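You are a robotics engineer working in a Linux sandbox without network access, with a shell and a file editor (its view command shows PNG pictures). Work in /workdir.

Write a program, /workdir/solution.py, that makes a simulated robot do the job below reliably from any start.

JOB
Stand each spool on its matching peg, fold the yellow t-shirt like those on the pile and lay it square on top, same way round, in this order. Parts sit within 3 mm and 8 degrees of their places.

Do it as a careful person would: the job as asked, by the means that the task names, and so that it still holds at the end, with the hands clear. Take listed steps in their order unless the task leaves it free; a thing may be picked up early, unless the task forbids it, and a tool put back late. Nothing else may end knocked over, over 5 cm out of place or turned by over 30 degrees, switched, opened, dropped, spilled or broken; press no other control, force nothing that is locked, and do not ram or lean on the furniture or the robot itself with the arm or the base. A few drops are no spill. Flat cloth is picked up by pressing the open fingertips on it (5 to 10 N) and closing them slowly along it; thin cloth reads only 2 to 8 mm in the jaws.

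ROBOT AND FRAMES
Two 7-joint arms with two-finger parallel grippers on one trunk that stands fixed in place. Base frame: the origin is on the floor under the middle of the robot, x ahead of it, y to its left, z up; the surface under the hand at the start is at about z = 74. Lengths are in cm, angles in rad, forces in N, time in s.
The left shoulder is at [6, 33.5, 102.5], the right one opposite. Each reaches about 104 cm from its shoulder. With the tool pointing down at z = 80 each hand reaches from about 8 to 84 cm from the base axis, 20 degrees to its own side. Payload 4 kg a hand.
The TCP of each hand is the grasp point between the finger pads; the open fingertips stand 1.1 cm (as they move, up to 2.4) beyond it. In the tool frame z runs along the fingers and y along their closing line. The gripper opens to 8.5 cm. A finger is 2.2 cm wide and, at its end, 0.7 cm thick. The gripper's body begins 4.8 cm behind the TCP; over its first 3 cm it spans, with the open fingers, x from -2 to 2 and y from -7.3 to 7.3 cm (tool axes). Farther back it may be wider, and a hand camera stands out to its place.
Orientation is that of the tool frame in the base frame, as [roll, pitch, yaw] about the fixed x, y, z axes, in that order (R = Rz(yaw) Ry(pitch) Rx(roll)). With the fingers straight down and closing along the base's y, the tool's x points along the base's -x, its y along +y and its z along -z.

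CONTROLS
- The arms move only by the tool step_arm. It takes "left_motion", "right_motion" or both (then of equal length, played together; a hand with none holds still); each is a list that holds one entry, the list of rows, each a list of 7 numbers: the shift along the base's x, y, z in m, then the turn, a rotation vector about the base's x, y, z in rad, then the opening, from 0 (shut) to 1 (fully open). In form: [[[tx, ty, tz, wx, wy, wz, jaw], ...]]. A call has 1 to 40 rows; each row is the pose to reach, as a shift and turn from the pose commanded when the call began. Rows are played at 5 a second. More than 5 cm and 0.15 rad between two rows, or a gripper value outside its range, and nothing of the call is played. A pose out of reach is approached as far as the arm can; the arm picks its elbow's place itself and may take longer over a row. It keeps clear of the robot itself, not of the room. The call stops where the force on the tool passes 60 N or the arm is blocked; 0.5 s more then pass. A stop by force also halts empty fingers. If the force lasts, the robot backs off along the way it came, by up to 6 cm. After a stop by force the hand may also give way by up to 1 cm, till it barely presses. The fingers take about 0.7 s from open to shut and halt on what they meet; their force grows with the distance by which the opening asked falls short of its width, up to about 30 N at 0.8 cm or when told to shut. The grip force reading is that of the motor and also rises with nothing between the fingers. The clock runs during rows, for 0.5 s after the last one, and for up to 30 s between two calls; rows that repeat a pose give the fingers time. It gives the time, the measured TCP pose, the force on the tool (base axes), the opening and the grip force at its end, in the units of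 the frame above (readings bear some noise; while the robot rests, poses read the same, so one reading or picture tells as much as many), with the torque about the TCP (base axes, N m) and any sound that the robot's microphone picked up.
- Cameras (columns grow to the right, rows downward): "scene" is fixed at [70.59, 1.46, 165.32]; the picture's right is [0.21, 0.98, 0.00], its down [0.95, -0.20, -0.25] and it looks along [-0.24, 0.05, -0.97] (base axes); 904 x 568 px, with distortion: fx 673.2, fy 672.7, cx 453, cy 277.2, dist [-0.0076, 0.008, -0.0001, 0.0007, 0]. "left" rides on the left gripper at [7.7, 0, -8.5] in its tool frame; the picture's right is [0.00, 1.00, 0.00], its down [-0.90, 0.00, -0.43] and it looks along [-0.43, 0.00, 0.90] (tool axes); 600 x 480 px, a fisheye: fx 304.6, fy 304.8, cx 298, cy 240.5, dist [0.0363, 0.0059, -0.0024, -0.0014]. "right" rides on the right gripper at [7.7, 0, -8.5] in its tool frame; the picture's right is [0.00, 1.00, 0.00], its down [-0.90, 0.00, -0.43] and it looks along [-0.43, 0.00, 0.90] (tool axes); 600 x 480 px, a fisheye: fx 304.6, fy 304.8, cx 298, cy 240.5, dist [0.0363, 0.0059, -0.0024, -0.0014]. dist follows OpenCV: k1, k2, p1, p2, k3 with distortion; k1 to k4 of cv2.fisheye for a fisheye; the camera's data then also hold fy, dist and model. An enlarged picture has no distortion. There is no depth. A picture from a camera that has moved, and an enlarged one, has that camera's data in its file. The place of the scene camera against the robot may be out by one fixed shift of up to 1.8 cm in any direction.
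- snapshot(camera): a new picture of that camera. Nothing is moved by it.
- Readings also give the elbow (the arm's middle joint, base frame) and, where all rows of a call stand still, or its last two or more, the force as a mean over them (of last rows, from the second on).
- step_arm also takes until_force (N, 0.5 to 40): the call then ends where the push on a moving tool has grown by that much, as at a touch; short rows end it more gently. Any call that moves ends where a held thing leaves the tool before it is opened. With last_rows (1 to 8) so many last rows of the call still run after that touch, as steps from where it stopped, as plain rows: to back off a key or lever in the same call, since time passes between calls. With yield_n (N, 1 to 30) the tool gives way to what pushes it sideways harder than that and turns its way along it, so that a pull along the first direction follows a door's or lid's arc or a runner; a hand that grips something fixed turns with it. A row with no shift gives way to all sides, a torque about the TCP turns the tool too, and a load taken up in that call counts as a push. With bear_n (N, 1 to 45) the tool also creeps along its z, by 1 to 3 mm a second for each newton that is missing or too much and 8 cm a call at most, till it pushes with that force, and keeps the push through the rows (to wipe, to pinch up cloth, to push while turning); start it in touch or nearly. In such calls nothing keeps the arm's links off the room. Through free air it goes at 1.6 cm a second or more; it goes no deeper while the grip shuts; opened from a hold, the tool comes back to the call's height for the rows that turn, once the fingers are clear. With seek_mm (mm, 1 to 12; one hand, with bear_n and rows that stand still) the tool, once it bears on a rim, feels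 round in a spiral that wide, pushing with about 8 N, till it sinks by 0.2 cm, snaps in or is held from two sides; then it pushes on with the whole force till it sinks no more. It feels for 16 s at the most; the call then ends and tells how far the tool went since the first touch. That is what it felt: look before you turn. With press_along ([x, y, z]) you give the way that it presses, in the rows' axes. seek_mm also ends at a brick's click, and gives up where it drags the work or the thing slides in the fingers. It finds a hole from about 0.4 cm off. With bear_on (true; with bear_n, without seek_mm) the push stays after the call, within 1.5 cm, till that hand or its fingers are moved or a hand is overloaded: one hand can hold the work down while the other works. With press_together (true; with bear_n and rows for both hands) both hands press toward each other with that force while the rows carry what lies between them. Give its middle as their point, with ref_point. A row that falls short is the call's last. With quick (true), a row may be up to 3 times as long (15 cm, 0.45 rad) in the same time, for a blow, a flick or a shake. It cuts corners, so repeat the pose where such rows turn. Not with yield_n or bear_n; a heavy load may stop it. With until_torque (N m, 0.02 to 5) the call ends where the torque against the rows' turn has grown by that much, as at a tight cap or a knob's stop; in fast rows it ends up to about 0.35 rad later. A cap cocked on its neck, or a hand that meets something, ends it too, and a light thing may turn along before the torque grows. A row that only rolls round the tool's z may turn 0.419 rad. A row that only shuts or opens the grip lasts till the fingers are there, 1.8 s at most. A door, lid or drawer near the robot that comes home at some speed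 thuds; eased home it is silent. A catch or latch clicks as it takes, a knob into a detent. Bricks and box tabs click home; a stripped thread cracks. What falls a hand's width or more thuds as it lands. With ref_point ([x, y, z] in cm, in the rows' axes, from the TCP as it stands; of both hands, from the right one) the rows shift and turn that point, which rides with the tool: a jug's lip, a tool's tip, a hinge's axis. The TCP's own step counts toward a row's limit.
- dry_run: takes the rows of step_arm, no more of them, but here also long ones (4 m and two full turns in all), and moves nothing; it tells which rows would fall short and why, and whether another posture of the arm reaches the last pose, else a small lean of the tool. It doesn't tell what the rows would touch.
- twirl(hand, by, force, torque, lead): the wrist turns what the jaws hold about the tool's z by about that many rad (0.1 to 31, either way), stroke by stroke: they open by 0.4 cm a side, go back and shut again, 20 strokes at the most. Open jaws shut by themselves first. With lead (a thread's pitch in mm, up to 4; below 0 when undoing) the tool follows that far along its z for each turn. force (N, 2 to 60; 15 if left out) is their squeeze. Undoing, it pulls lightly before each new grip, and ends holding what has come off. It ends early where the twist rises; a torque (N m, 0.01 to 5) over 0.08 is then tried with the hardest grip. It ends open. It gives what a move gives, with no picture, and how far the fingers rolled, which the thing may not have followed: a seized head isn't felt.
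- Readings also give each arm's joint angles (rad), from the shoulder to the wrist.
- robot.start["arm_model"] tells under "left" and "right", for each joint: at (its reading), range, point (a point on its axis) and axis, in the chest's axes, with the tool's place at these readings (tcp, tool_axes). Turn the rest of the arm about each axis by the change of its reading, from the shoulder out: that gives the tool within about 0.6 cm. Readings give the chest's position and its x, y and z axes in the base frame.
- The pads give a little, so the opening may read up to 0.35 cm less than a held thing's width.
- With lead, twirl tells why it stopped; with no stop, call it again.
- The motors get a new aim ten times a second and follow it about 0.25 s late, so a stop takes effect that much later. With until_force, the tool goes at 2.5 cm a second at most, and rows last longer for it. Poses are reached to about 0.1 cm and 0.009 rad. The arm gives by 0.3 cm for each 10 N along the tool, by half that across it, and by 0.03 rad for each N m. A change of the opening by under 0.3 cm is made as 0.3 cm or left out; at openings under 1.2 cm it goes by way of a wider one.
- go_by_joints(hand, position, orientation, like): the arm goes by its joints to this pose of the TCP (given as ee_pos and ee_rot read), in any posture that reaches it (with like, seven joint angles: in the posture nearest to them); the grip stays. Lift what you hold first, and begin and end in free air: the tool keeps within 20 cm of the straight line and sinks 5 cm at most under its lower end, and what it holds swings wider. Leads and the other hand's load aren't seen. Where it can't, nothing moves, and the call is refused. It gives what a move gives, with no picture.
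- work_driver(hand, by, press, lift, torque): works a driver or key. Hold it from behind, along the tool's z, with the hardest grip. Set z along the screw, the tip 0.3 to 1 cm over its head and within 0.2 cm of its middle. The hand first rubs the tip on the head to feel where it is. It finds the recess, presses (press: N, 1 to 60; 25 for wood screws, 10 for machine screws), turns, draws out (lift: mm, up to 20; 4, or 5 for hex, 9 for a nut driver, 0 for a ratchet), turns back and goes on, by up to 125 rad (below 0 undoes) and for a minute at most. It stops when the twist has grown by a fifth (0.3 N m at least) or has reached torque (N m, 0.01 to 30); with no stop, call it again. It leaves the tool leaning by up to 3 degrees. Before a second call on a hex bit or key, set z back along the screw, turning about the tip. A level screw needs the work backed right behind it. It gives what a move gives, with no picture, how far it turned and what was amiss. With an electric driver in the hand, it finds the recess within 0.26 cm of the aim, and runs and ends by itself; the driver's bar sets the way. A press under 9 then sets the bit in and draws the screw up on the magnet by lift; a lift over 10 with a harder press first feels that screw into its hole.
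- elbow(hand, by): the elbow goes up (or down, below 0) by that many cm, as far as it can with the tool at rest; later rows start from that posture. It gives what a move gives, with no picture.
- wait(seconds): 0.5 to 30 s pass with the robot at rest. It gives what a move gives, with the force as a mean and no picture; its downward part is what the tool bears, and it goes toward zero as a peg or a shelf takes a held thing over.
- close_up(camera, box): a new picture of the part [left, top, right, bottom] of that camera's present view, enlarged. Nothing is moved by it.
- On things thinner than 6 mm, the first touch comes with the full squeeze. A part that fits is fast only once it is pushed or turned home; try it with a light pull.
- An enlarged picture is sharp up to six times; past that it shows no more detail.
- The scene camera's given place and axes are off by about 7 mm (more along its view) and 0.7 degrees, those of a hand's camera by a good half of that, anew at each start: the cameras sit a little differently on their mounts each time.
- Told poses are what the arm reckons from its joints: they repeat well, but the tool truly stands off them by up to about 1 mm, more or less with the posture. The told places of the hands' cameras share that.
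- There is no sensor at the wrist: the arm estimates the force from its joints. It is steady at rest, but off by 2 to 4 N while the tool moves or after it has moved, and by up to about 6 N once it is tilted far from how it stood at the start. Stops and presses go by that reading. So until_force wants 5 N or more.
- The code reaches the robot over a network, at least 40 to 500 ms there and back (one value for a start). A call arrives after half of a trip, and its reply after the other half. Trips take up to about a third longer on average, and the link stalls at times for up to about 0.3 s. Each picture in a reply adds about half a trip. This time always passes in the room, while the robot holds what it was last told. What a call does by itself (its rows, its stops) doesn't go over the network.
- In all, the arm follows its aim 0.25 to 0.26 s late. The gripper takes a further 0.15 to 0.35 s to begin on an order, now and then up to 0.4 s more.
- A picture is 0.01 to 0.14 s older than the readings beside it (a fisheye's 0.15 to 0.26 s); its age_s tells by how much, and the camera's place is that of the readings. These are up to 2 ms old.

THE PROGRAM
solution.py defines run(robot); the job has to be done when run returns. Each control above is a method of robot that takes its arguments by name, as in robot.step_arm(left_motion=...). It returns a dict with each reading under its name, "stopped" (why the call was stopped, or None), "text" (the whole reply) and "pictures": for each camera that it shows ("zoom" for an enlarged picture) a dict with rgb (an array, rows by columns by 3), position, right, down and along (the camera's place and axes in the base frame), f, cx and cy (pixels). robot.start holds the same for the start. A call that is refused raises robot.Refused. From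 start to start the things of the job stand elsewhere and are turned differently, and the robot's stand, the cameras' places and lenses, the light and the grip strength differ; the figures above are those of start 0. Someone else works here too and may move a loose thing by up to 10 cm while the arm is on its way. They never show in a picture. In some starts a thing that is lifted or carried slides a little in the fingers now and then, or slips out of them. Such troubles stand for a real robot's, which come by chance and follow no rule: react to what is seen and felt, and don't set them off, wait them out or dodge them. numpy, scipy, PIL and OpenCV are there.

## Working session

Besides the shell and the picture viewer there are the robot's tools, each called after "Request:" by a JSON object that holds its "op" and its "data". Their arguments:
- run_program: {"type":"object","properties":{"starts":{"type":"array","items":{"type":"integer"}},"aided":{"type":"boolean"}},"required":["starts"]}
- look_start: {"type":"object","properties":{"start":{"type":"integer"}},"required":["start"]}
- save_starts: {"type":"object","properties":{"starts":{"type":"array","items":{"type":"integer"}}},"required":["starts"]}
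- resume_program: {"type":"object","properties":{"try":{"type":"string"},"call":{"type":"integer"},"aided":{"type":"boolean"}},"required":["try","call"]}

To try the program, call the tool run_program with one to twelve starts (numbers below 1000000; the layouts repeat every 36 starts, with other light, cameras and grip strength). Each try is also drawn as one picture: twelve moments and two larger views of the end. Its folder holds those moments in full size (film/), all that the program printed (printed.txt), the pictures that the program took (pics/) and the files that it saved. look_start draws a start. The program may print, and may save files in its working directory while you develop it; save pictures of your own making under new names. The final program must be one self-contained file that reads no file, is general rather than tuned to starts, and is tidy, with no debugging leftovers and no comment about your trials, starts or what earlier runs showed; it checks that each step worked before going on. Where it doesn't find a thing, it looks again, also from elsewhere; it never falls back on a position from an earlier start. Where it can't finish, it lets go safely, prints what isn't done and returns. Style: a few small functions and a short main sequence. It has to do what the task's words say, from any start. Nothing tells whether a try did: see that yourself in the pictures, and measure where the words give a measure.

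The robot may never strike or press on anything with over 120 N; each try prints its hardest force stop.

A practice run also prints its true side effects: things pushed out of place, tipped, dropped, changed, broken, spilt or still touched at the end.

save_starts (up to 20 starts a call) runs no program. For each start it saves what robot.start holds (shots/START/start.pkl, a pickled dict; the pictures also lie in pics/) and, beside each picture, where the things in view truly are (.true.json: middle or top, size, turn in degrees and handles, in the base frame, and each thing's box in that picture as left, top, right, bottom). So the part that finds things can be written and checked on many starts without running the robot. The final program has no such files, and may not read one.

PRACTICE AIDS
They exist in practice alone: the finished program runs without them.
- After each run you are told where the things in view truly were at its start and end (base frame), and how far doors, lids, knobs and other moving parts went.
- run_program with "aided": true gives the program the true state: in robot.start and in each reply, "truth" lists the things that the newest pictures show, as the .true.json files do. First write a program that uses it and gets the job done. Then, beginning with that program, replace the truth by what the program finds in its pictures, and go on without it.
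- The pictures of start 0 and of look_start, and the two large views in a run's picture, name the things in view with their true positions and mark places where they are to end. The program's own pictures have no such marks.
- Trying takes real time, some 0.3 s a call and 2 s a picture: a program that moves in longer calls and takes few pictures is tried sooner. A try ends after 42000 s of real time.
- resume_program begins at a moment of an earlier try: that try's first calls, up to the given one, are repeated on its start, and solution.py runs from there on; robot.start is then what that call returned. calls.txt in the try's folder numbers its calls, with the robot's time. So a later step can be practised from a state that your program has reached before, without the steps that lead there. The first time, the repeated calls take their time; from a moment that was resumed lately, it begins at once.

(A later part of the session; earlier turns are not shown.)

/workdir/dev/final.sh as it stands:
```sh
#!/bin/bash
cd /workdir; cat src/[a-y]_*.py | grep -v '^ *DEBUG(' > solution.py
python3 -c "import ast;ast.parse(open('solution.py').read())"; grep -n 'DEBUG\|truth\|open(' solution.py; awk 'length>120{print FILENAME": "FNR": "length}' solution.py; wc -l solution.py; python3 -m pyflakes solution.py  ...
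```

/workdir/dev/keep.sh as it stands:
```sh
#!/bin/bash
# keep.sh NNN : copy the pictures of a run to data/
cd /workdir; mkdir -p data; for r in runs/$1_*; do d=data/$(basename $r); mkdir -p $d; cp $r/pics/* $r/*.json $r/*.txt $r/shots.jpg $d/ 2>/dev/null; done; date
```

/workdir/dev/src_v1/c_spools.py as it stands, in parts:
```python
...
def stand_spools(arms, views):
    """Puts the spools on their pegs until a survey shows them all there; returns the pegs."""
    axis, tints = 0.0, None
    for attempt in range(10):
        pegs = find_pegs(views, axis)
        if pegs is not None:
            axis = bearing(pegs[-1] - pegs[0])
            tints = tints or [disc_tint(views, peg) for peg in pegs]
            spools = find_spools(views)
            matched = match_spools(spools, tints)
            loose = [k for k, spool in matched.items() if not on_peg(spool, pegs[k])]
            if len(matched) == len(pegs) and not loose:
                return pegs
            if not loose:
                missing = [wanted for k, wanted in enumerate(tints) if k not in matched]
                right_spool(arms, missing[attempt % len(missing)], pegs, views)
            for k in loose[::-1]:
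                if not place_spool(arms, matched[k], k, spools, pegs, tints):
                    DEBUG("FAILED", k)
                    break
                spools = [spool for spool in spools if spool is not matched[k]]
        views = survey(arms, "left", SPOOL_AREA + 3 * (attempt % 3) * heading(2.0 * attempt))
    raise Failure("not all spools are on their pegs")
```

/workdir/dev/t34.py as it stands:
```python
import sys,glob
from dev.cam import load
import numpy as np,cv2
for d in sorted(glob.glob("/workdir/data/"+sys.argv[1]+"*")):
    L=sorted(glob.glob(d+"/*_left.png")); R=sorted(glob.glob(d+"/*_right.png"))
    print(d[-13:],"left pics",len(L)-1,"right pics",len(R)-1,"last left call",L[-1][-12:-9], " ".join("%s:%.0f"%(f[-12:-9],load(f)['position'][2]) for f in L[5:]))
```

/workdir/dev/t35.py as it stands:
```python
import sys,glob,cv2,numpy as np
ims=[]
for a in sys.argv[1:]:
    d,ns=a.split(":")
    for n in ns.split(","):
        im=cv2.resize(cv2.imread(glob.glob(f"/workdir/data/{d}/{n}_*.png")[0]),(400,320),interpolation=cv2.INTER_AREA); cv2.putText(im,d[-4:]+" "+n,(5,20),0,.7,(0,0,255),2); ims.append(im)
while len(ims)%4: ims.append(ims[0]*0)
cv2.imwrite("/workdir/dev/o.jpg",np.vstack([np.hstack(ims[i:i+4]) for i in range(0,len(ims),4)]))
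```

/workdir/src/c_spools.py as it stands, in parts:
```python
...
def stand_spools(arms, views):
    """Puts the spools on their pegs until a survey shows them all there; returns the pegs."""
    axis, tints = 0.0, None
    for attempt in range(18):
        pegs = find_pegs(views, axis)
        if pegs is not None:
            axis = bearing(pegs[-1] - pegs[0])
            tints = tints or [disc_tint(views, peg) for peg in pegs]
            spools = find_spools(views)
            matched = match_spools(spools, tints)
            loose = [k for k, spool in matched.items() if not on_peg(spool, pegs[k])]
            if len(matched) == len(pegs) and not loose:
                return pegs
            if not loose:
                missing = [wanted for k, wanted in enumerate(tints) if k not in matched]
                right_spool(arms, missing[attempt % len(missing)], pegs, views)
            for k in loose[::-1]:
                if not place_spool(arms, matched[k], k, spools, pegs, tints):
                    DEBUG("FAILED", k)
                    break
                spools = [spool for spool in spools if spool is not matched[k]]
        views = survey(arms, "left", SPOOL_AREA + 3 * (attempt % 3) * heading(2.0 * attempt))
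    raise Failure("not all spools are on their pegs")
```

```bash
cd /workdir; grep -c "range(10)" src/c_spools.py; cat > dev/e.py <<'E'
from dev.sub import sub
sub('c_spools.py','for attempt in range(10):','for attempt in range(18):')
E
dev/py dev/e.py; dev/final.sh; diff dev/final_v4.py solution.py; cp solution.py dev/final_v5.py; md5sum solution.py; python3 -c "print([n%36 for n in (5001,5005,5009,5013,5017,5021,5025,5027,5030,5033,5036,5039)])"
```

```text
1
1091 solution.py
python3.13: No module named pyflakes
202c202
<         self.aim[hand] = self.measured(hand, OPEN)
---
>         self.aim[hand] = self.measured(hand, self.aim[hand][WIDTH])
631,633c631,633
<         if arms.width("left") > 2 and arms.go({"left": [moved(grip, z=CARRY + 2, width=0), moved(down, z=CARRY + 2),
<                                                         moved(down, up=1.5)]}, step=3):
<             arms.go({"left": [moved(down, up=-0.2)]}, step=0.5, until_force=7)
---
>         if arms.width("left") > 2:
>             arms.travel({"left": slanted("left", moved(down, up=1.5))}, CARRY + 2)
>             arms.go({"left": [moved(arms.aim["left"], z=down[2] - 0.2)]}, step=0.5, until_force=7)
651c651
<     for attempt in range(10):
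---
>     for attempt in range(18):
d099758df37af9fbf21e06b25f85215a  solution.py
[33, 1, 5, 9, 13, 17, 21, 23, 26, 29, 32, 35]
```

Request:
{"op": "run_program", "data": {"starts": [5001,5005,5009,5013,5017,5021,5025,5027,5030,5033,5036,5039], "aided": false}}

```text
start 5001: the program ran to its end; ended at 463 s after 229 calls; force stops 0; side effects: none; picture: runs/077_start5001/film.png
truly, at the start (base frame, cm): red spool middle [70.5, 7.6, 76.0], turned -43.0 degrees; white spool middle [60.4, 9.4, 76.0], turned -3.0 degrees; blue spool middle [55.8, 21.7, 76.0], turned -106.0 degrees; orange spool middle [53.8, 8.3, 76.0], turned -97.0 degrees; green spool middle [73.0, 16.3, 76.0], turned -74.0 degrees; yellow t-shirt middle [72.5, -10.0, 74.2], its own corners (two of the hem, then the upper outer ends) [[52.0, -25.1, 74.2], [52.0, 5.1, 74.3], [82.6, 13.0, 74.3], [82.6, -33.0, 74.3]], the middle of its top edge [90.5, -10.0, 74.2], 100% lying open; spool holder middle [69.0, 29.5, 76.3], turned 0.0 degrees
truly, at the end (base frame, cm): red spool middle [60.0, 29.6, 77.6], turned -21.0 degrees; white spool middle [64.7, 29.5, 77.6], turned 20.0 degrees; blue spool middle [69.3, 29.5, 77.6], turned -93.0 degrees; orange spool middle [73.9, 29.5, 77.6], turned -1.0 degrees; green spool middle [78.5, 29.5, 77.6], turned -60.0 degrees; yellow t-shirt middle [72.9, -46.6, 79.2], its own corners (two of the hem, then the upper outer ends) [[81.7, -43.0, 79.0], [81.4, -49.9, 79.0], [75.9, -42.8, 79.5], [77.2, -50.3, 79.0]], the middle of its top edge [81.8, -46.0, 78.8], 27% lying open; spool holder middle [69.3, 29.5, 76.3], turned 0.0 degrees; folded green t-shirt middle [73.5, -46.6, 77.0], turned -90.0 degrees; folded blue t-shirt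 middle [74.1, -46.1, 75.0], turned -93.0 degrees
Done: the spools are on their pegs and the folded shirt is on the pile.

start 5005: the program ran to its end; ended at 364 s after 179 calls; force stops 0; side effects: none; picture: runs/077_start5005/film.png
truly, at the start (base frame, cm): red spool middle [65.3, 8.0, 76.0], turned 132.0 degrees; white spool middle [52.5, 9.5, 76.0], turned 41.0 degrees; blue spool middle [58.4, 12.8, 76.0], turned 32.0 degrees; orange spool middle [48.8, 21.9, 76.0], turned -125.0 degrees; green spool middle [74.5, 14.6, 76.0], turned 39.0 degrees; yellow t-shirt middle [67.5, -15.0, 74.2], its own corners (two of the hem, then the upper outer ends) [[47.0, -30.1, 74.2], [47.0, 0.1, 74.3], [77.6, 8.0, 74.3], [77.6, -38.0, 74.3]], the middle of its top edge [85.5, -15.0, 74.2], 100% lying open; spool holder middle [64.0, 24.5, 76.3], turned 0.0 degrees
truly, at the end (base frame, cm): red spool middle [54.8, 24.3, 77.6], turned 146.0 degrees; white spool middle [59.3, 24.3, 77.6], turned 73.0 degrees; blue spool middle [64.0, 24.2, 77.6], turned 54.0 degrees; orange spool middle [68.6, 24.2, 77.6], turned -109.0 degrees; green spool middle [73.1, 24.2, 77.6], turned 55.0 degrees; yellow t-shirt middle [61.9, -50.7, 79.3], its own corners (two of the hem, then the upper outer ends) [[69.9, -45.5, 79.0], [70.6, -52.9, 79.0], [64.9, -47.0, 79.4], [66.5, -53.2, 78.9]], the middle of its top edge [70.8, -50.0, 78.9], 27% lying open; spool holder middle [64.0, 24.3, 76.3], turned 0.0 degrees; folded green t-shirt middle [62.1, -50.7, 77.0], turned -83.0 degrees; folded blue t-shirt middle [62.6, -49.8, 75.0], turned -85.0 degrees
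Done: the spools are on their pegs and the folded shirt is on the pile.

start 5009: the program ran to its end; ended at 444 s after 192 calls; force stops 0; side effects: none; picture: runs/077_start5009/film.png
truly, at the start (base frame, cm): red spool middle [69.6, -1.6, 76.0], turned -23.0 degrees; white spool middle [57.3, 5.1, 76.0], turned 28.0 degrees; blue spool middle [53.0, 15.4, 76.0], turned 49.0 degrees; orange spool middle [56.8, -2.7, 76.0], turned 106.0 degrees; green spool middle [80.6, 8.5, 76.0], turned 164.0 degrees; yellow t-shirt middle [72.5, -25.0, 74.2], its own corners (two of the hem, then the upper outer ends) [[52.0, -40.1, 74.2], [52.0, -9.9, 74.3], [82.6, -2.0, 74.3], [82.6, -48.0, 74.3]], the middle of its top edge [90.5, -25.0, 74.2], 100% lying open; spool holder middle [69.0, 14.5, 76.3], turned 0.0 degrees
truly, at the end (base frame, cm): red spool middle [59.8, 14.4, 77.6], turned 5.0 degrees; white spool middle [64.4, 14.4, 77.6], turned 56.0 degrees; blue spool middle [69.0, 14.6, 77.6], turned 70.0 degrees; orange spool middle [73.6, 14.6, 77.6], turned 142.0 degrees; green spool middle [78.2, 14.6, 77.6], turned -166.0 degrees; yellow t-shirt middle [67.6, -60.4, 79.3], its own corners (two of the hem, then the upper outer ends) [[75.0, -56.3, 79.1], [76.0, -62.5, 79.1], [69.9, -55.9, 79.4], [72.4, -63.5, 79.0]], the middle of its top edge [77.3, -59.7, 78.3], 27% lying open; spool holder middle [69.0, 14.5, 76.3], turned 0.0 degrees
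Done: the spools are on their pegs and the folded shirt is on the pile.

start 5013: the program ran to its end; ended at 356 s after 179 calls; force stops 0; side effects: none; picture: runs/077_start5013/film.png
truly, at the start (base frame, cm): red spool middle [60.2, 20.0, 76.0], turned -47.0 degrees; white spool middle [67.5, 16.1, 76.0], turned -125.0 degrees; blue spool middle [52.6, 21.6, 76.0], turned -113.0 degrees; orange spool middle [70.3, 21.6, 76.0], turned 89.0 degrees; green spool middle [48.2, 15.5, 76.0], turned 17.0 degrees; yellow t-shirt middle [67.5, -10.0, 74.2], its own corners (two of the hem, then the upper outer ends) [[47.0, -25.1, 74.2], [47.0, 5.1, 74.3], [77.6, 13.0, 74.3], [77.6, -33.0, 74.3]], the middle of its top edge [85.5, -10.0, 74.2], 100% lying open; spool holder middle [64.0, 29.5, 76.3], turned 0.0 degrees; folded green t-shirt middle [57.7, -45.1, 77.0], turned -97.0 degrees; folded blue t-shirt middle [58.2, -44.7, 75.0], turned -100.0 degrees
truly, at the end (base frame, cm): red spool middle [55.1, 29.5, 77.6], turned -34.0 degrees; white spool middle [59.7, 29.5, 77.6], turned -108.0 degrees; blue spool middle [64.3, 29.5, 77.6], turned -99.0 degrees; orange spool middle [68.8, 29.4, 77.6], turned 77.0 degrees; green spool middle [73.5, 29.4, 77.6], turned 38.0 degrees; yellow t-shirt middle [57.5, -44.9, 79.2], its own corners (two of the hem, then the upper outer ends) [[66.1, -40.8, 79.1], [65.3, -49.3, 78.9], [61.2, -40.6, 79.5], [61.1, -48.0, 78.7]], the middle of its top edge [66.9, -46.7, 78.3], 28% lying open; folded green t-shirt middle [57.7, -45.1, 77.0], turned -97.0 degrees; spool holder middle [64.3, 29.5, 76.3], turned 0.0 degrees; folded blue t-shirt middle [58.2, -44.7, 75.0], turned -100.0 degrees
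Done: the spools are on their pegs and the folded shirt is on the pile.

start 5017: the program ran to its end; ended at 422 s after 193 calls; force stops 0; side effects: none; picture: runs/077_start5017/film.png
truly, at the start (base frame, cm): red spool middle [71.8, 12.8, 76.0], turned 162.0 degrees; white spool middle [48.0, 7.2, 76.0], turned -80.0 degrees; blue spool middle [55.8, 2.5, 76.0], turned -124.0 degrees; orange spool middle [73.8, 5.5, 76.0], turned -177.0 degrees; green spool middle [61.9, 0.1, 76.0], turned 66.0 degrees; yellow t-shirt middle [67.5, -20.0, 74.2], its own corners (two of the hem, then the upper outer ends) [[47.0, -35.0, 74.2], [47.0, -4.9, 74.3], [77.6, 3.1, 74.3], [77.6, -43.0, 74.3]], the middle of its top edge [85.5, -20.0, 74.2], 100% lying open; spool holder middle [64.0, 19.5, 76.3], turned 0.0 degrees
truly, at the end (base frame, cm): red spool middle [54.7, 19.4, 77.6], turned -135.0 degrees; white spool middle [59.4, 19.5, 77.6], turned -48.0 degrees; blue spool middle [64.0, 19.6, 77.6], turned -92.0 degrees; orange spool middle [68.6, 19.6, 77.6], turned -151.0 degrees; green spool middle [73.2, 19.6, 77.6], turned 98.0 degrees; yellow t-shirt middle [69.5, -57.5, 79.2], its own corners (two of the hem, then the upper outer ends) [[73.0, -49.1, 79.0], [77.4, -56.0, 78.8], [70.0, -52.8, 79.2], [73.6, -58.6, 78.9]], the middle of its top edge [76.8, -50.7, 78.2], 29% lying open; spool holder middle [64.0, 19.5, 76.3], turned 0.0 degrees
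Done: the spools are on their pegs and the folded shirt is on the pile.

start 5021: the program ran to its end; ended at 437 s after 189 calls; force stops 0; side effects: none; picture: runs/077_start5021/film.png
truly, at the start (base frame, cm): red spool middle [65.4, 0.5, 76.0], turned 113.0 degrees; white spool middle [63.3, -7.8, 76.0], turned -84.0 degrees; blue spool middle [73.0, 3.7, 76.0], turned -109.0 degrees; orange spool middle [52.4, 5.8, 76.0], turned 133.0 degrees; green spool middle [48.6, 20.3, 76.0], turned 147.0 degrees; yellow t-shirt middle [67.5, -25.0, 74.2], its own corners (two of the hem, then the upper outer ends) [[47.0, -40.0, 74.2], [47.0, -9.9, 74.3], [77.6, -1.9, 74.3], [77.6, -48.0, 74.3]], the middle of its top edge [85.5, -25.0, 74.2], 100% lying open; spool holder middle [64.0, 14.5, 76.3], turned 0.0 degrees
truly, at the end (base frame, cm): red spool middle [54.8, 14.6, 77.6], turned 143.0 degrees; white spool middle [59.4, 14.7, 77.6], turned -47.0 degrees; blue spool middle [64.0, 14.6, 77.6], turned -85.0 degrees; orange spool middle [68.6, 14.7, 77.6], turned 163.0 degrees; green spool middle [73.2, 14.6, 77.6], turned 164.0 degrees; yellow t-shirt middle [64.2, -62.0, 79.3], its own corners (two of the hem, then the upper outer ends) [[72.4, -58.2, 79.5], [72.3, -64.9, 79.0], [67.4, -58.2, 80.1], [68.0, -64.0, 78.6]], the middle of its top edge [73.7, -62.6, 78.7], 27% lying open; spool holder middle [64.0, 14.6, 76.3], turned 0.0 degrees
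Done: the spools are on their pegs and the folded shirt is on the pile.

start 5025: the program ran to its end; ended at 408 s after 193 calls; force stops 0; side effects: none; picture: runs/077_start5025/film.png
truly, at the start (base frame, cm): red spool middle [72.0, 9.4, 76.0], turned -100.0 degrees; white spool middle [54.9, 7.5, 76.0], turned 160.0 degrees; blue spool middle [47.7, 16.3, 76.0], turned 73.0 degrees; orange spool middle [48.3, 1.7, 76.0], turned -124.0 degrees; green spool middle [60.7, 10.8, 76.0], turned -88.0 degrees; yellow t-shirt middle [67.5, -20.0, 74.2], its own corners (two of the hem, then the upper outer ends) [[47.0, -35.0, 74.2], [47.0, -4.9, 74.3], [77.6, 3.1, 74.3], [77.6, -43.0, 74.3]], the middle of its top edge [85.5, -20.0, 74.2], 100% lying open; spool holder middle [64.0, 19.5, 76.3], turned 0.0 degrees; folded green t-shirt middle [60.5, -54.0, 77.0], turned -85.0 degrees; folded blue t-shirt middle [61.0, -53.4, 75.0], turned -88.0 degrees
truly, at the end (base frame, cm): red spool middle [54.9, 19.7, 77.6], turned -79.0 degrees; white spool middle [59.6, 19.7, 77.6], turned -173.0 degrees; blue spool middle [64.1, 19.7, 77.6], turned 97.0 degrees; orange spool middle [68.7, 19.6, 77.6], turned -87.0 degrees; green spool middle [73.3, 19.6, 77.6], turned -67.0 degrees; yellow t-shirt middle [60.1, -53.9, 79.2], its own corners (two of the hem, then the upper outer ends) [[68.0, -49.5, 79.2], [68.6, -57.3, 79.0], [63.8, -49.8, 79.8], [64.5, -57.7, 78.9]], the middle of its top edge [69.3, -53.1, 78.8], 27% lying open; spool holder middle [64.1, 19.6, 76.3], turned 0.0 degrees; folded green t-shirt middle [60.5, -54.0, 77.0], turned -85.0 degrees; folded blue t-shirt middle [61.0, -53.4, 75.0], turned -88.0 degrees
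Done: the spools are on their pegs and the folded shirt is on the pile.

start 5027: the program ran to its end; ended at 433 s after 206 calls; force stops 0; side effects: none; picture: runs/077_start5027/film.png
truly, at the start (base frame, cm): red spool middle [58.6, -4.7, 76.0], turned 122.0 degrees; white spool middle [55.9, 5.2, 76.0], turned -102.0 degrees; blue spool middle [60.1, 21.8, 76.0], turned -160.0 degrees; orange spool middle [71.5, 3.4, 76.0], turned -176.0 degrees; green spool middle [62.5, 1.6, 76.0], turned 98.0 degrees; yellow t-shirt middle [72.5, -25.0, 74.2], its own corners (two of the hem, then the upper outer ends) [[52.0, -40.0, 74.2], [52.0, -9.9, 74.3], [82.6, -1.9, 74.3], [82.6, -48.0, 74.3]], the middle of its top edge [90.5, -25.0, 74.2], 100% lying open; spool holder middle [69.0, 14.5, 76.3], turned 0.0 degrees
truly, at the end (base frame, cm): red spool middle [59.9, 14.6, 77.6], turned 158.0 degrees; white spool middle [64.5, 14.5, 77.6], turned -73.0 degrees; blue spool middle [69.1, 14.6, 77.6], turned -125.0 degrees; orange spool middle [73.6, 14.5, 77.6], turned -151.0 degrees; green spool middle [78.3, 14.5, 77.6], turned 128.0 degrees; yellow t-shirt middle [74.8, -61.8, 79.3], its own corners (two of the hem, then the upper outer ends) [[79.6, -54.1, 79.7], [83.1, -59.3, 79.0], [76.2, -57.8, 79.7], [79.9, -62.8, 79.1]], the middle of its top edge [81.6, -55.4, 78.6], 27% lying open; spool holder middle [69.1, 14.5, 76.3], turned 0.0 degrees
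Done: the spools are on their pegs and the folded shirt is on the pile.

start 5030: the program ran to its end; ended at 381 s after 180 calls; force stops 0; side effects: none; picture: runs/077_start5030/film.png
truly, at the start (base frame, cm): red spool middle [46.8, 23.7, 76.0], turned -30.0 degrees; white spool middle [69.4, 12.9, 76.0], turned -43.0 degrees; blue spool middle [50.2, 16.5, 76.0], turned -47.0 degrees; orange spool middle [52.3, 7.7, 76.0], turned -7.0 degrees; green spool middle [57.8, 13.6, 76.0], turned -11.0 degrees; yellow t-shirt middle [67.5, -15.0, 74.2], its own corners (two of the hem, then the upper outer ends) [[47.0, -30.1, 74.2], [47.0, 0.1, 74.3], [77.6, 8.0, 74.3], [77.6, -38.0, 74.3]], the middle of its top edge [85.5, -15.0, 74.2], 100% lying open; spool holder middle [64.0, 24.5, 76.3], turned 0.0 degrees
truly, at the end (base frame, cm): red spool middle [54.8, 24.6, 77.6], turned -17.0 degrees; white spool middle [59.4, 24.5, 77.6], turned -25.0 degrees; blue spool middle [64.1, 24.5, 77.6], turned -26.0 degrees; orange spool middle [68.7, 24.5, 77.6], turned 22.0 degrees; green spool middle [73.3, 24.5, 77.6], turned 9.0 degrees; yellow t-shirt middle [57.9, -53.2, 79.2], its own corners (two of the hem, then the upper outer ends) [[65.4, -48.3, 79.0], [65.4, -57.2, 78.8], [61.9, -49.1, 79.3], [62.8, -55.9, 78.7]], the middle of its top edge [67.5, -52.5, 78.2], 28% lying open; spool holder middle [64.0, 24.5, 76.3], turned 0.0 degrees; folded green t-shirt middle [58.1, -53.1, 77.0], turned -87.0 degrees; folded blue t-shirt middle [58.7, -52.5, 75.0], turned -90.0 degrees
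Done: the spools are on their pegs and the folded shirt is on the pile.

start 5033: the program ran to its end; ended at 438 s after 194 calls; force stops 0; side effects: none; picture: runs/077_start5033/film.png
truly, at the start (base frame, cm): red spool middle [65.2, 13.8, 76.0], turned 87.0 degrees; white spool middle [67.2, 2.8, 76.0], turned 126.0 degrees; blue spool middle [56.9, 2.7, 76.0], turned -108.0 degrees; orange spool middle [71.5, 11.8, 76.0], turned -144.0 degrees; green spool middle [45.2, 11.6, 76.0], turned 82.0 degrees; yellow t-shirt middle [67.5, -20.0, 74.2], its own corners (two of the hem, then the upper outer ends) [[47.0, -35.1, 74.2], [47.0, -4.9, 74.3], [77.6, 3.0, 74.3], [77.6, -43.0, 74.3]], the middle of its top edge [85.5, -20.0, 74.2], 100% lying open; spool holder middle [64.0, 19.5, 76.3], turned 0.0 degrees; folded green t-shirt middle [69.7, -58.6, 77.0], turned -90.0 degrees; folded blue t-shirt middle [70.3, -58.1, 75.0], turned -93.0 degrees
truly, at the end (base frame, cm): red spool middle [54.7, 19.5, 77.6], turned 162.0 degrees; white spool middle [59.4, 19.6, 77.6], turned 152.0 degrees; blue spool middle [64.0, 19.6, 77.6], turned -76.0 degrees; orange spool middle [68.5, 19.5, 77.6], turned -126.0 degrees; green spool middle [73.2, 19.6, 77.6], turned 110.0 degrees; yellow t-shirt middle [68.7, -58.6, 79.2], its own corners (two of the hem, then the upper outer ends) [[76.7, -54.5, 79.1], [76.8, -62.1, 79.4], [72.1, -54.7, 79.5], [72.5, -61.5, 79.3]], the middle of its top edge [78.2, -58.7, 78.3], 28% lying open; spool holder middle [63.9, 19.5, 76.3], turned 0.0 degrees
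Done: the spools are on their pegs and the folded shirt is on the pile.

start 5036: the program ran to its end; ended at 418 s after 191 calls; force stops 0; side effects: none; picture: runs/077_start5036/film.png
truly, at the start (base frame, cm): red spool middle [66.7, 0.6, 76.0], turned -73.0 degrees; white spool middle [46.1, -7.2, 76.0], turned -179.0 degrees; blue spool middle [57.3, -1.7, 76.0], turned 100.0 degrees; orange spool middle [64.8, -6.9, 76.0], turned -138.0 degrees; green spool middle [73.4, 0.9, 76.0], turned 91.0 degrees; yellow t-shirt middle [67.5, -25.0, 74.2], its own corners (two of the hem, then the upper outer ends) [[47.0, -40.0, 74.2], [47.0, -9.9, 74.3], [77.6, -1.9, 74.3], [77.6, -48.0, 74.3]], the middle of its top edge [85.5, -25.0, 74.2], 100% lying open; spool holder middle [64.0, 14.5, 76.3], turned 0.0 degrees
truly, at the end (base frame, cm): red spool middle [54.9, 14.6, 77.6], turned -43.0 degrees; white spool middle [59.5, 14.7, 77.6], turned -134.0 degrees; blue spool middle [64.2, 14.7, 77.6], turned 135.0 degrees; orange spool middle [68.7, 14.7, 77.6], turned -107.0 degrees; green spool middle [73.3, 14.7, 77.6], turned 116.0 degrees; yellow t-shirt middle [68.6, -63.9, 79.2], its own corners (two of the hem, then the upper outer ends) [[75.8, -57.3, 79.0], [77.7, -66.0, 79.0], [71.1, -59.1, 79.3], [73.0, -66.1, 79.0]], the middle of its top edge [77.5, -61.5, 78.9], 28% lying open; spool holder middle [64.1, 14.6, 76.3], turned 0.0 degrees
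Done: the spools are on their pegs and the folded shirt is on the pile.

start 5039: the program ran to its end; ended at 427 s after 204 calls; force stops 0; side effects: none; picture: runs/077_start5039/film.png
truly, at the start (base frame, cm): red spool middle [60.8, -0.5, 76.0], turned -90.0 degrees; white spool middle [54.6, 9.6, 76.0], turned 74.0 degrees; blue spool middle [55.9, 2.2, 76.0], turned 81.0 degrees; orange spool middle [66.8, 8.7, 76.0], turned -73.0 degrees; green spool middle [60.8, 9.8, 76.0], turned -90.0 degrees; yellow t-shirt middle [67.5, -20.0, 74.2], its own corners (two of the hem, then the upper outer ends) [[47.0, -35.0, 74.2], [47.0, -4.9, 74.3], [77.6, 3.1, 74.3], [77.6, -43.0, 74.3]], the middle of its top edge [85.5, -20.0, 74.2], 100% lying open; spool holder middle [64.0, 19.5, 76.3], turned 0.0 degrees
truly, at the end (base frame, cm): red spool middle [54.9, 19.4, 77.6], turned -59.0 degrees; white spool middle [59.5, 19.4, 77.6], turned 101.0 degrees; blue spool middle [64.1, 19.4, 77.6], turned 112.0 degrees; orange spool middle [68.7, 19.5, 77.6], turned -51.0 degrees; green spool middle [73.3, 19.5, 77.6], turned -1.0 degrees; yellow t-shirt middle [55.4, -54.0, 79.2], its own corners (two of the hem, then the upper outer ends) [[63.0, -51.5, 78.9], [63.2, -58.1, 79.0], [58.6, -50.0, 79.6], [59.2, -57.3, 78.6]], the middle of its top edge [64.8, -55.7, 78.4], 27% lying open; spool holder middle [64.1, 19.5, 76.3], turned 0.0 degrees; folded green t-shirt middle [56.3, -53.8, 77.0], turned -92.0 degrees; folded blue t-shirt middle [56.9, -53.3, 75.0], turned -94.0 degrees
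Done: the spools are on their pegs and the folded shirt is on the pile.
```

```bash
cd /workdir; dev/keep.sh 077; dev/py dev/judge.py 077; dev/py dev/t34.py 077 | cut -c1-260; python3 - <<'E'
import glob
for d in sorted(glob.glob("data/077_*")):
    L=[l.split() for l in open(d+"/calls.txt")]
    s=" ".join(("|" if l[3]=="snapshot" else "" if l[3]!="step_arm" else "s") for l in L)
    print(d[-4:],[x.count("s") for x in s.split("|")])
E
```

```text
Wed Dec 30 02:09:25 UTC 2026
077_start5001 off [0.1 0.2] ang 0.1 misfit 1.4 size 18.8 x 17.8 beyond pile 0.1 hidden 0.00 Done: th
077_start5005 off [0.4 0.1] ang -0.1 misfit 1.3 size 18.7 x 19.1 beyond pile 0.6 hidden 0.00 Done: th
077_start5009 off [0.2 0.5] ang 1.8 misfit 1.0 size 19.4 x 16.9 beyond pile 0.2 hidden 0.00 Done: th
077_start5013 off [0.4 0.3] ang 2.5 misfit 1.1 size 19.6 x 18.2 beyond pile 0.9 hidden 0.00 Done: th
077_start5017 off [-0.1  0.1] ang 1.7 misfit 0.9 size 19.5 x 18.7 beyond pile 0.6 hidden 0.00 Done: th
077_start5021 off [ 0.5 -0.2] ang -0.4 misfit 1.2 size 19.1 x 17.5 beyond pile 0.4 hidden 0.00 Done: th
077_start5025 off [0.2 0.1] ang 1.6 misfit 1.0 size 19.8 x 18.2 beyond pile 0.4 hidden 0.00 Done: th
077_start5027 off [0.7 1. ] ang 6.1 misfit 1.3 size 19.0 x 17.3 beyond pile 1.1 hidden 0.00 Done: th
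077_start5030 off [0.5 0. ] ang 0.1 misfit 1.2 size 19.4 x 18.2 beyond pile 0.6 hidden 0.00 Done: th
077_start5033 off [-0.2  0.1] ang -0.6 misfit 1.1 size 19.0 x 18.2 beyond pile 0.2 hidden 0.00 Done: th
077_start5036 off [0.1 0. ] ang -0.2 misfit 1.2 size 18.9 x 18.0 beyond pile 0.1 hidden 0.00 Done: th
077_start5039 off [-0.1 -0.2] ang -3.0 misfit 1.4 size 18.7 x 17.0 beyond pile 0.0 hidden 0.00 Done: th
077_start5001 left pics 32 right pics 17 last left call 171 028:94 035:94 044:94 055:111 059:106 062:113 064:111 067:94 074:94 085:94 092:94 100:94 107:94 118:111 120:106 122:113 125:111 127:97 139:111 143:106 145:113 147:111 150:94 156:94 164:111 166:106 168:
077_start5005 left pics 18 right pics 16 last left call 115 028:94 035:94 043:94 051:94 059:94 067:94 075:94 083:94 091:94 098:94 107:111 110:106 113:113 115:111
077_start5009 left pics 18 right pics 18 last left call 117 028:94 035:94 044:94 052:94 061:94 069:94 077:94 085:94 093:94 100:94 109:111 112:106 115:113 117:111
077_start5013 left pics 18 right pics 17 last left call 115 028:94 035:94 044:94 051:94 060:94 067:94 076:94 083:94 092:94 099:94 107:111 111:106 113:113 115:111
077_start5017 left pics 18 right pics 18 last left call 116 028:94 035:94 044:94 052:94 061:94 068:94 077:94 084:94 092:94 100:94 108:111 111:106 114:113 116:111
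077_start5021 left pics 18 right pics 17 last left call 119 029:94 036:94 045:94 053:94 062:94 070:94 079:94 086:94 095:94 102:94 110:111 114:106 116:113 119:111
077_start5025 left pics 18 right pics 17 last left call 117 028:94 035:94 043:94 051:94 062:94 069:94 078:94 085:94 093:94 100:94 109:111 112:106 115:113 117:111
077_start5027 left pics 18 right pics 20 last left call 122 028:94 035:94 051:94 058:94 067:94 074:94 083:94 090:94 099:94 106:94 114:111 117:106 119:113 122:111
077_start5030 left pics 18 right pics 17 last left call 116 028:94 035:94 044:94 052:94 061:94 068:94 077:94 084:94 093:94 100:94 108:111 112:106 114:113 116:111
077_start5033 left pics 18 right pics 18 last left call 116 028:94 035:94 044:94 051:94 060:94 067:94 076:94 083:94 092:94 099:94 107:111 111:106 113:113 116:111
077_start5036 left pics 18 right pics 18 last left call 117 028:94 035:94 044:94 052:94 061:94 068:94 077:94 084:94 093:94 100:94 108:111 112:106 114:113 117:111
077_start5039 left pics 23 right pics 18 last left call 129 028:94 033:111 036:106 039:113 041:111 044:94 051:94 060:94 067:94 076:94 083:94 091:94 099:94 107:94 114:94 122:111 124:106 126:113 129:111
5001 [1, 1, 1, 1, 2, 1, 1, 1, 1, 5, 6, 8, 1, 1, 1, 1, 5, 8, 5, 6, 5, 8, 1, 1, 1, 1, 8, 1, 1, 1, 1, 5, 6, 1, 1, 1, 2, 1, 11, 11, 8, 5, 7, 1, 1, 1, 5, 1, 15, 4]
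5005 [1, 1, 1, 1, 2, 1, 1, 1, 1, 5, 6, 5, 6, 5, 6, 5, 6, 5, 6, 1, 1, 1, 2, 1, 11, 11, 8, 5, 8, 1, 1, 5, 1, 15, 4]
5009 [1, 1, 1, 1, 2, 1, 1, 1, 1, 5, 6, 5, 6, 5, 6, 5, 6, 5, 6, 1, 1, 1, 2, 1, 11, 7, 11, 8, 5, 8, 1, 1, 1, 5, 1, 15, 4]
5013 [1, 1, 1, 1, 2, 1, 1, 1, 1, 5, 6, 5, 6, 5, 6, 5, 6, 5, 6, 1, 1, 1, 2, 1, 11, 11, 8, 5, 7, 1, 1, 1, 5, 1, 15, 4]
5017 [1, 1, 1, 1, 2, 1, 1, 1, 1, 5, 6, 5, 6, 5, 6, 5, 6, 5, 6, 1, 1, 1, 2, 1, 11, 7, 11, 8, 5, 9, 1, 1, 1, 5, 1, 15, 4]
5021 [1, 1, 1, 1, 2, 1, 1, 1, 1, 5, 6, 5, 6, 5, 6, 5, 6, 5, 6, 1, 1, 1, 2, 1, 11, 7, 11, 8, 5, 8, 1, 1, 5, 1, 15, 4]
5025 [1, 1, 1, 1, 2, 1, 1, 1, 1, 5, 6, 5, 8, 5, 6, 5, 6, 5, 6, 1, 1, 1, 2, 1, 11, 7, 11, 8, 5, 9, 1, 1, 5, 1, 15, 4]
5027 [1, 1, 1, 1, 2, 1, 1, 1, 1, 5, 12, 5, 6, 5, 6, 5, 6, 5, 6, 1, 1, 1, 2, 1, 11, 7, 11, 8, 5, 8, 1, 1, 1, 5, 1, 5, 1, 15, 4]
5030 [1, 1, 1, 1, 2, 1, 1, 1, 1, 5, 6, 5, 6, 5, 6, 5, 6, 5, 6, 1, 1, 1, 2, 1, 11, 11, 8, 5, 7, 1, 1, 1, 5, 1, 15, 4]
5033 [1, 1, 1, 1, 2, 1, 1, 1, 1, 5, 6, 5, 6, 5, 6, 5, 6, 5, 6, 1, 1, 1, 2, 1, 11, 7, 11, 8, 5, 9, 1, 1, 1, 5, 2, 15, 4]
5036 [1, 1, 1, 1, 2, 1, 1, 1, 1, 5, 6, 5, 6, 5, 6, 5, 6, 5, 6, 1, 1, 1, 2, 1, 11, 7, 11, 8, 5, 8, 1, 1, 1, 5, 1, 15, 4]
5039 [1, 1, 1, 1, 2, 1, 1, 1, 1, 3, 1, 1, 1, 1, 5, 6, 5, 6, 5, 6, 5, 6, 5, 6, 1, 1, 1, 2, 1, 11, 7, 11, 8, 5, 8, 1, 1, 1, 5, 1, 16, 4]
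```

View /workdir/dev/o.jpg

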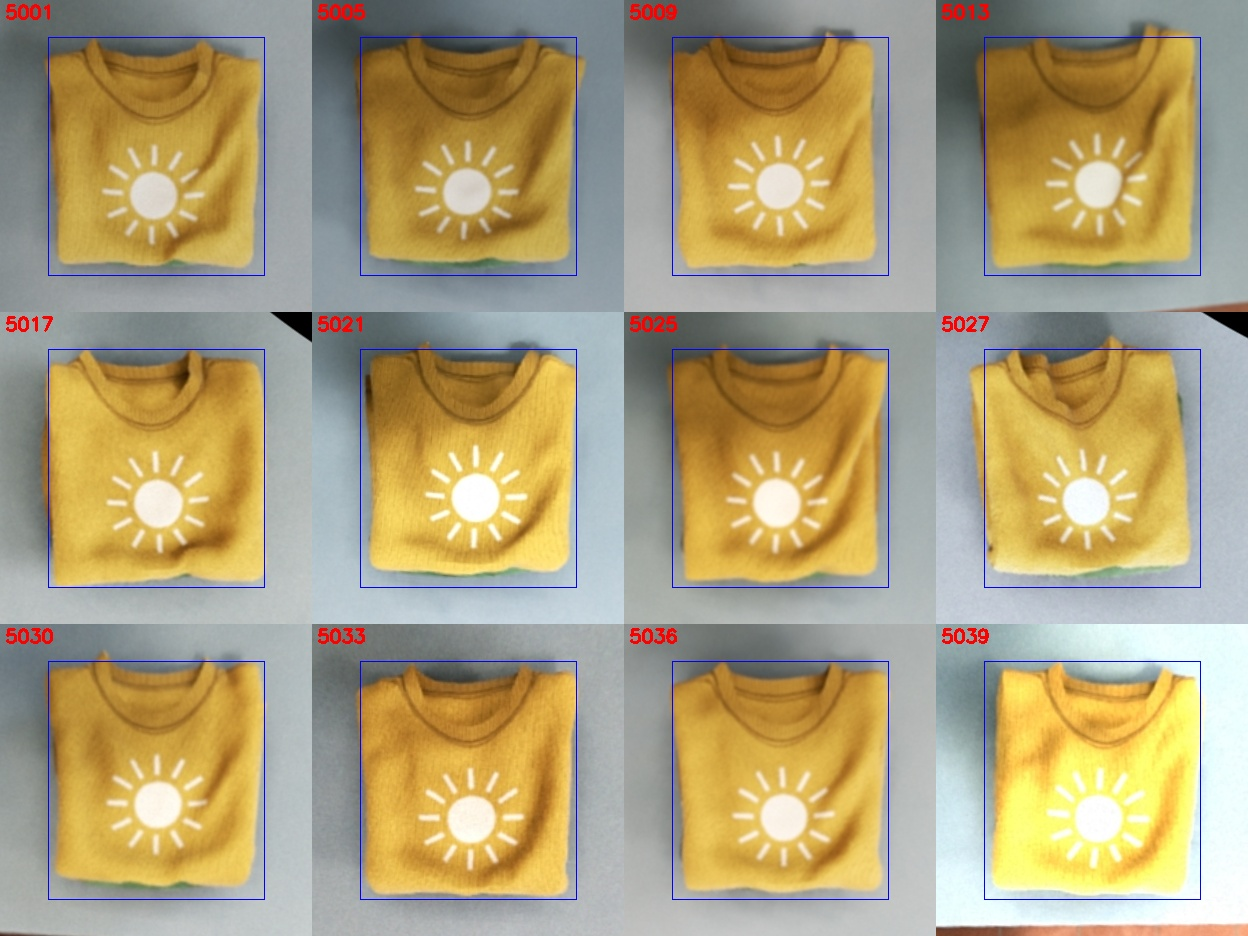

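```bash
cd /workdir; dev/py dev/t35.py 077_start5001:044,062,122,145 077_start5039:$(ls data/077_start5039/*_left.png | sed -n 4p | xargs basename | cut -c1-3),028,039,044; md5sum solution.py dev/final_v5.py runs/077_start5039/solution.py; grep -n -i "debug\|truth\|open(\|trial\|start [0-9]\|earlier" solution.py; grep -n "#" solution.py | grep -v -- "-----"
```

```text
d099758df37af9fbf21e06b25f85215a  solution.py
d099758df37af9fbf21e06b25f85215a  dev/final_v5.py
d099758df37af9fbf21e06b25f85215a  runs/077_start5039/solution.py
865:def swing(arms, ways, trial):
867:    if arms.go({hand: poses[:trial] for hand, poses in ways.items()}, step=3) and holds_cloth(arms, ways):
868:        arms.go({hand: poses[trial:] for hand, poses in ways.items()}, step=3)
870:    arms.go({hand: poses[trial - 2::-1] for hand, poses in ways.items()}, step=3)
17:WRIST_REACH = 28.0, 71.8    # shoulder to wrist, with the elbow short of its limits
20:TCP_TO_TIP = 2.35           # with the fingers nearly shut
23:# A hand pose is [x, y, z, yaw, lean, tilt, opening]; x, y, z lie between the fingertips.
24:# At yaw 0 the camera is on the robot's side of the hand and the jaws close along y.
25:# Lean swings the fingers toward the camera's side, tilt swings them along the closing line.
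320:WOOD = (18, 54), (0.25, 0.74)       # hues and saturations
325:SPOOL_AREA = np.array([62.0, 12.0])     # where to look for the spools: in front of the left arm
502:GRIP_DEPTH = 3.1        # of the fingertips under a spool's top
674:YELLOW = (27, 64), (0.32, 1.0)    # hues and saturations
678:FOLD = 9.3              # from the shirt's middle line to a side fold
681:# Half of the open shirt's edge: along it from its middle toward the collar, and across.
809:PINCH = TABLE - 0.17    # where open fingertips press on flat cloth hard enough to gather it
906:    beyond = goal.angle + 0.035 * (goal.angle - shirt.angle)    # turning back straightens the trailing ends
972:GAP = 8.5               # room for the hand between the pile and the shirt that waits beyond its collar
1057:SHIRT_AREA = np.array([68.0, -20.0])    # where to begin looking for the open shirt
1058:PILE_AREA = np.array([64.0, -56.0])     # and for the pile
```

View /workdir/dev/o.jpg

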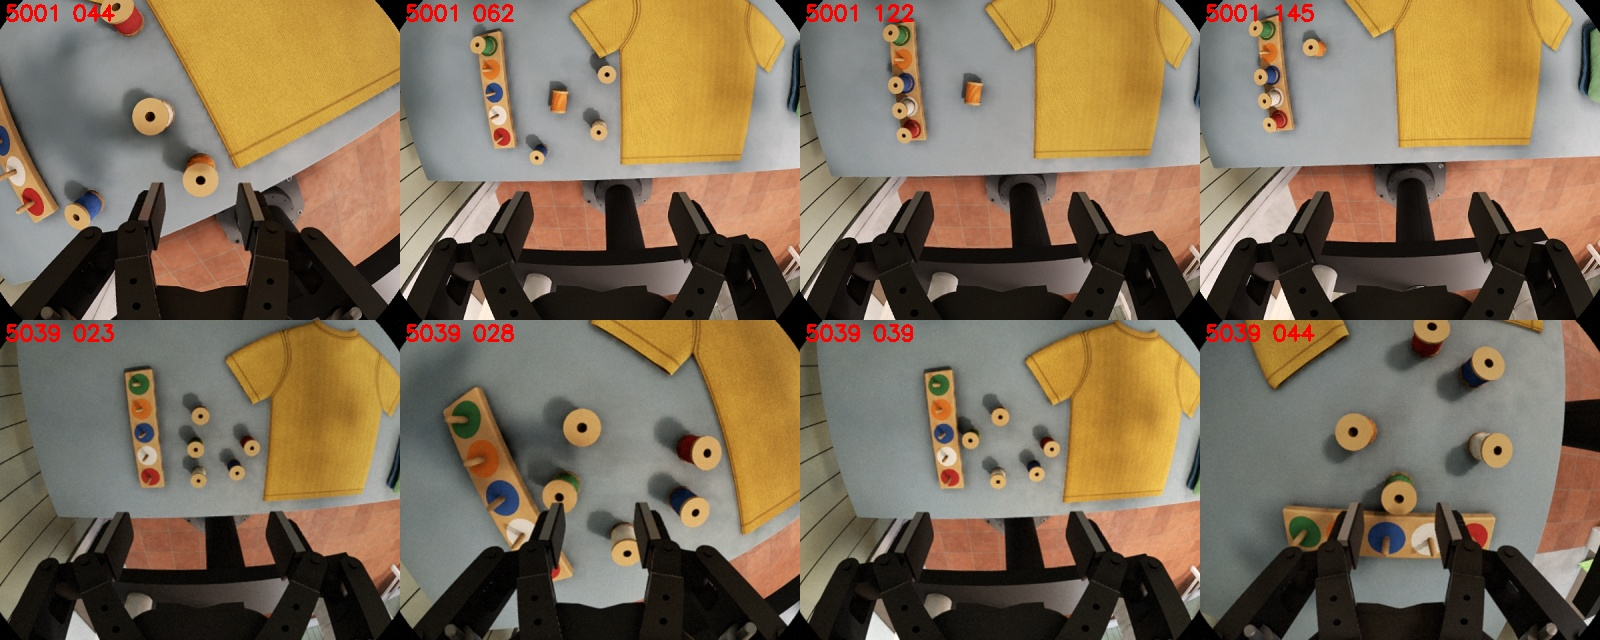

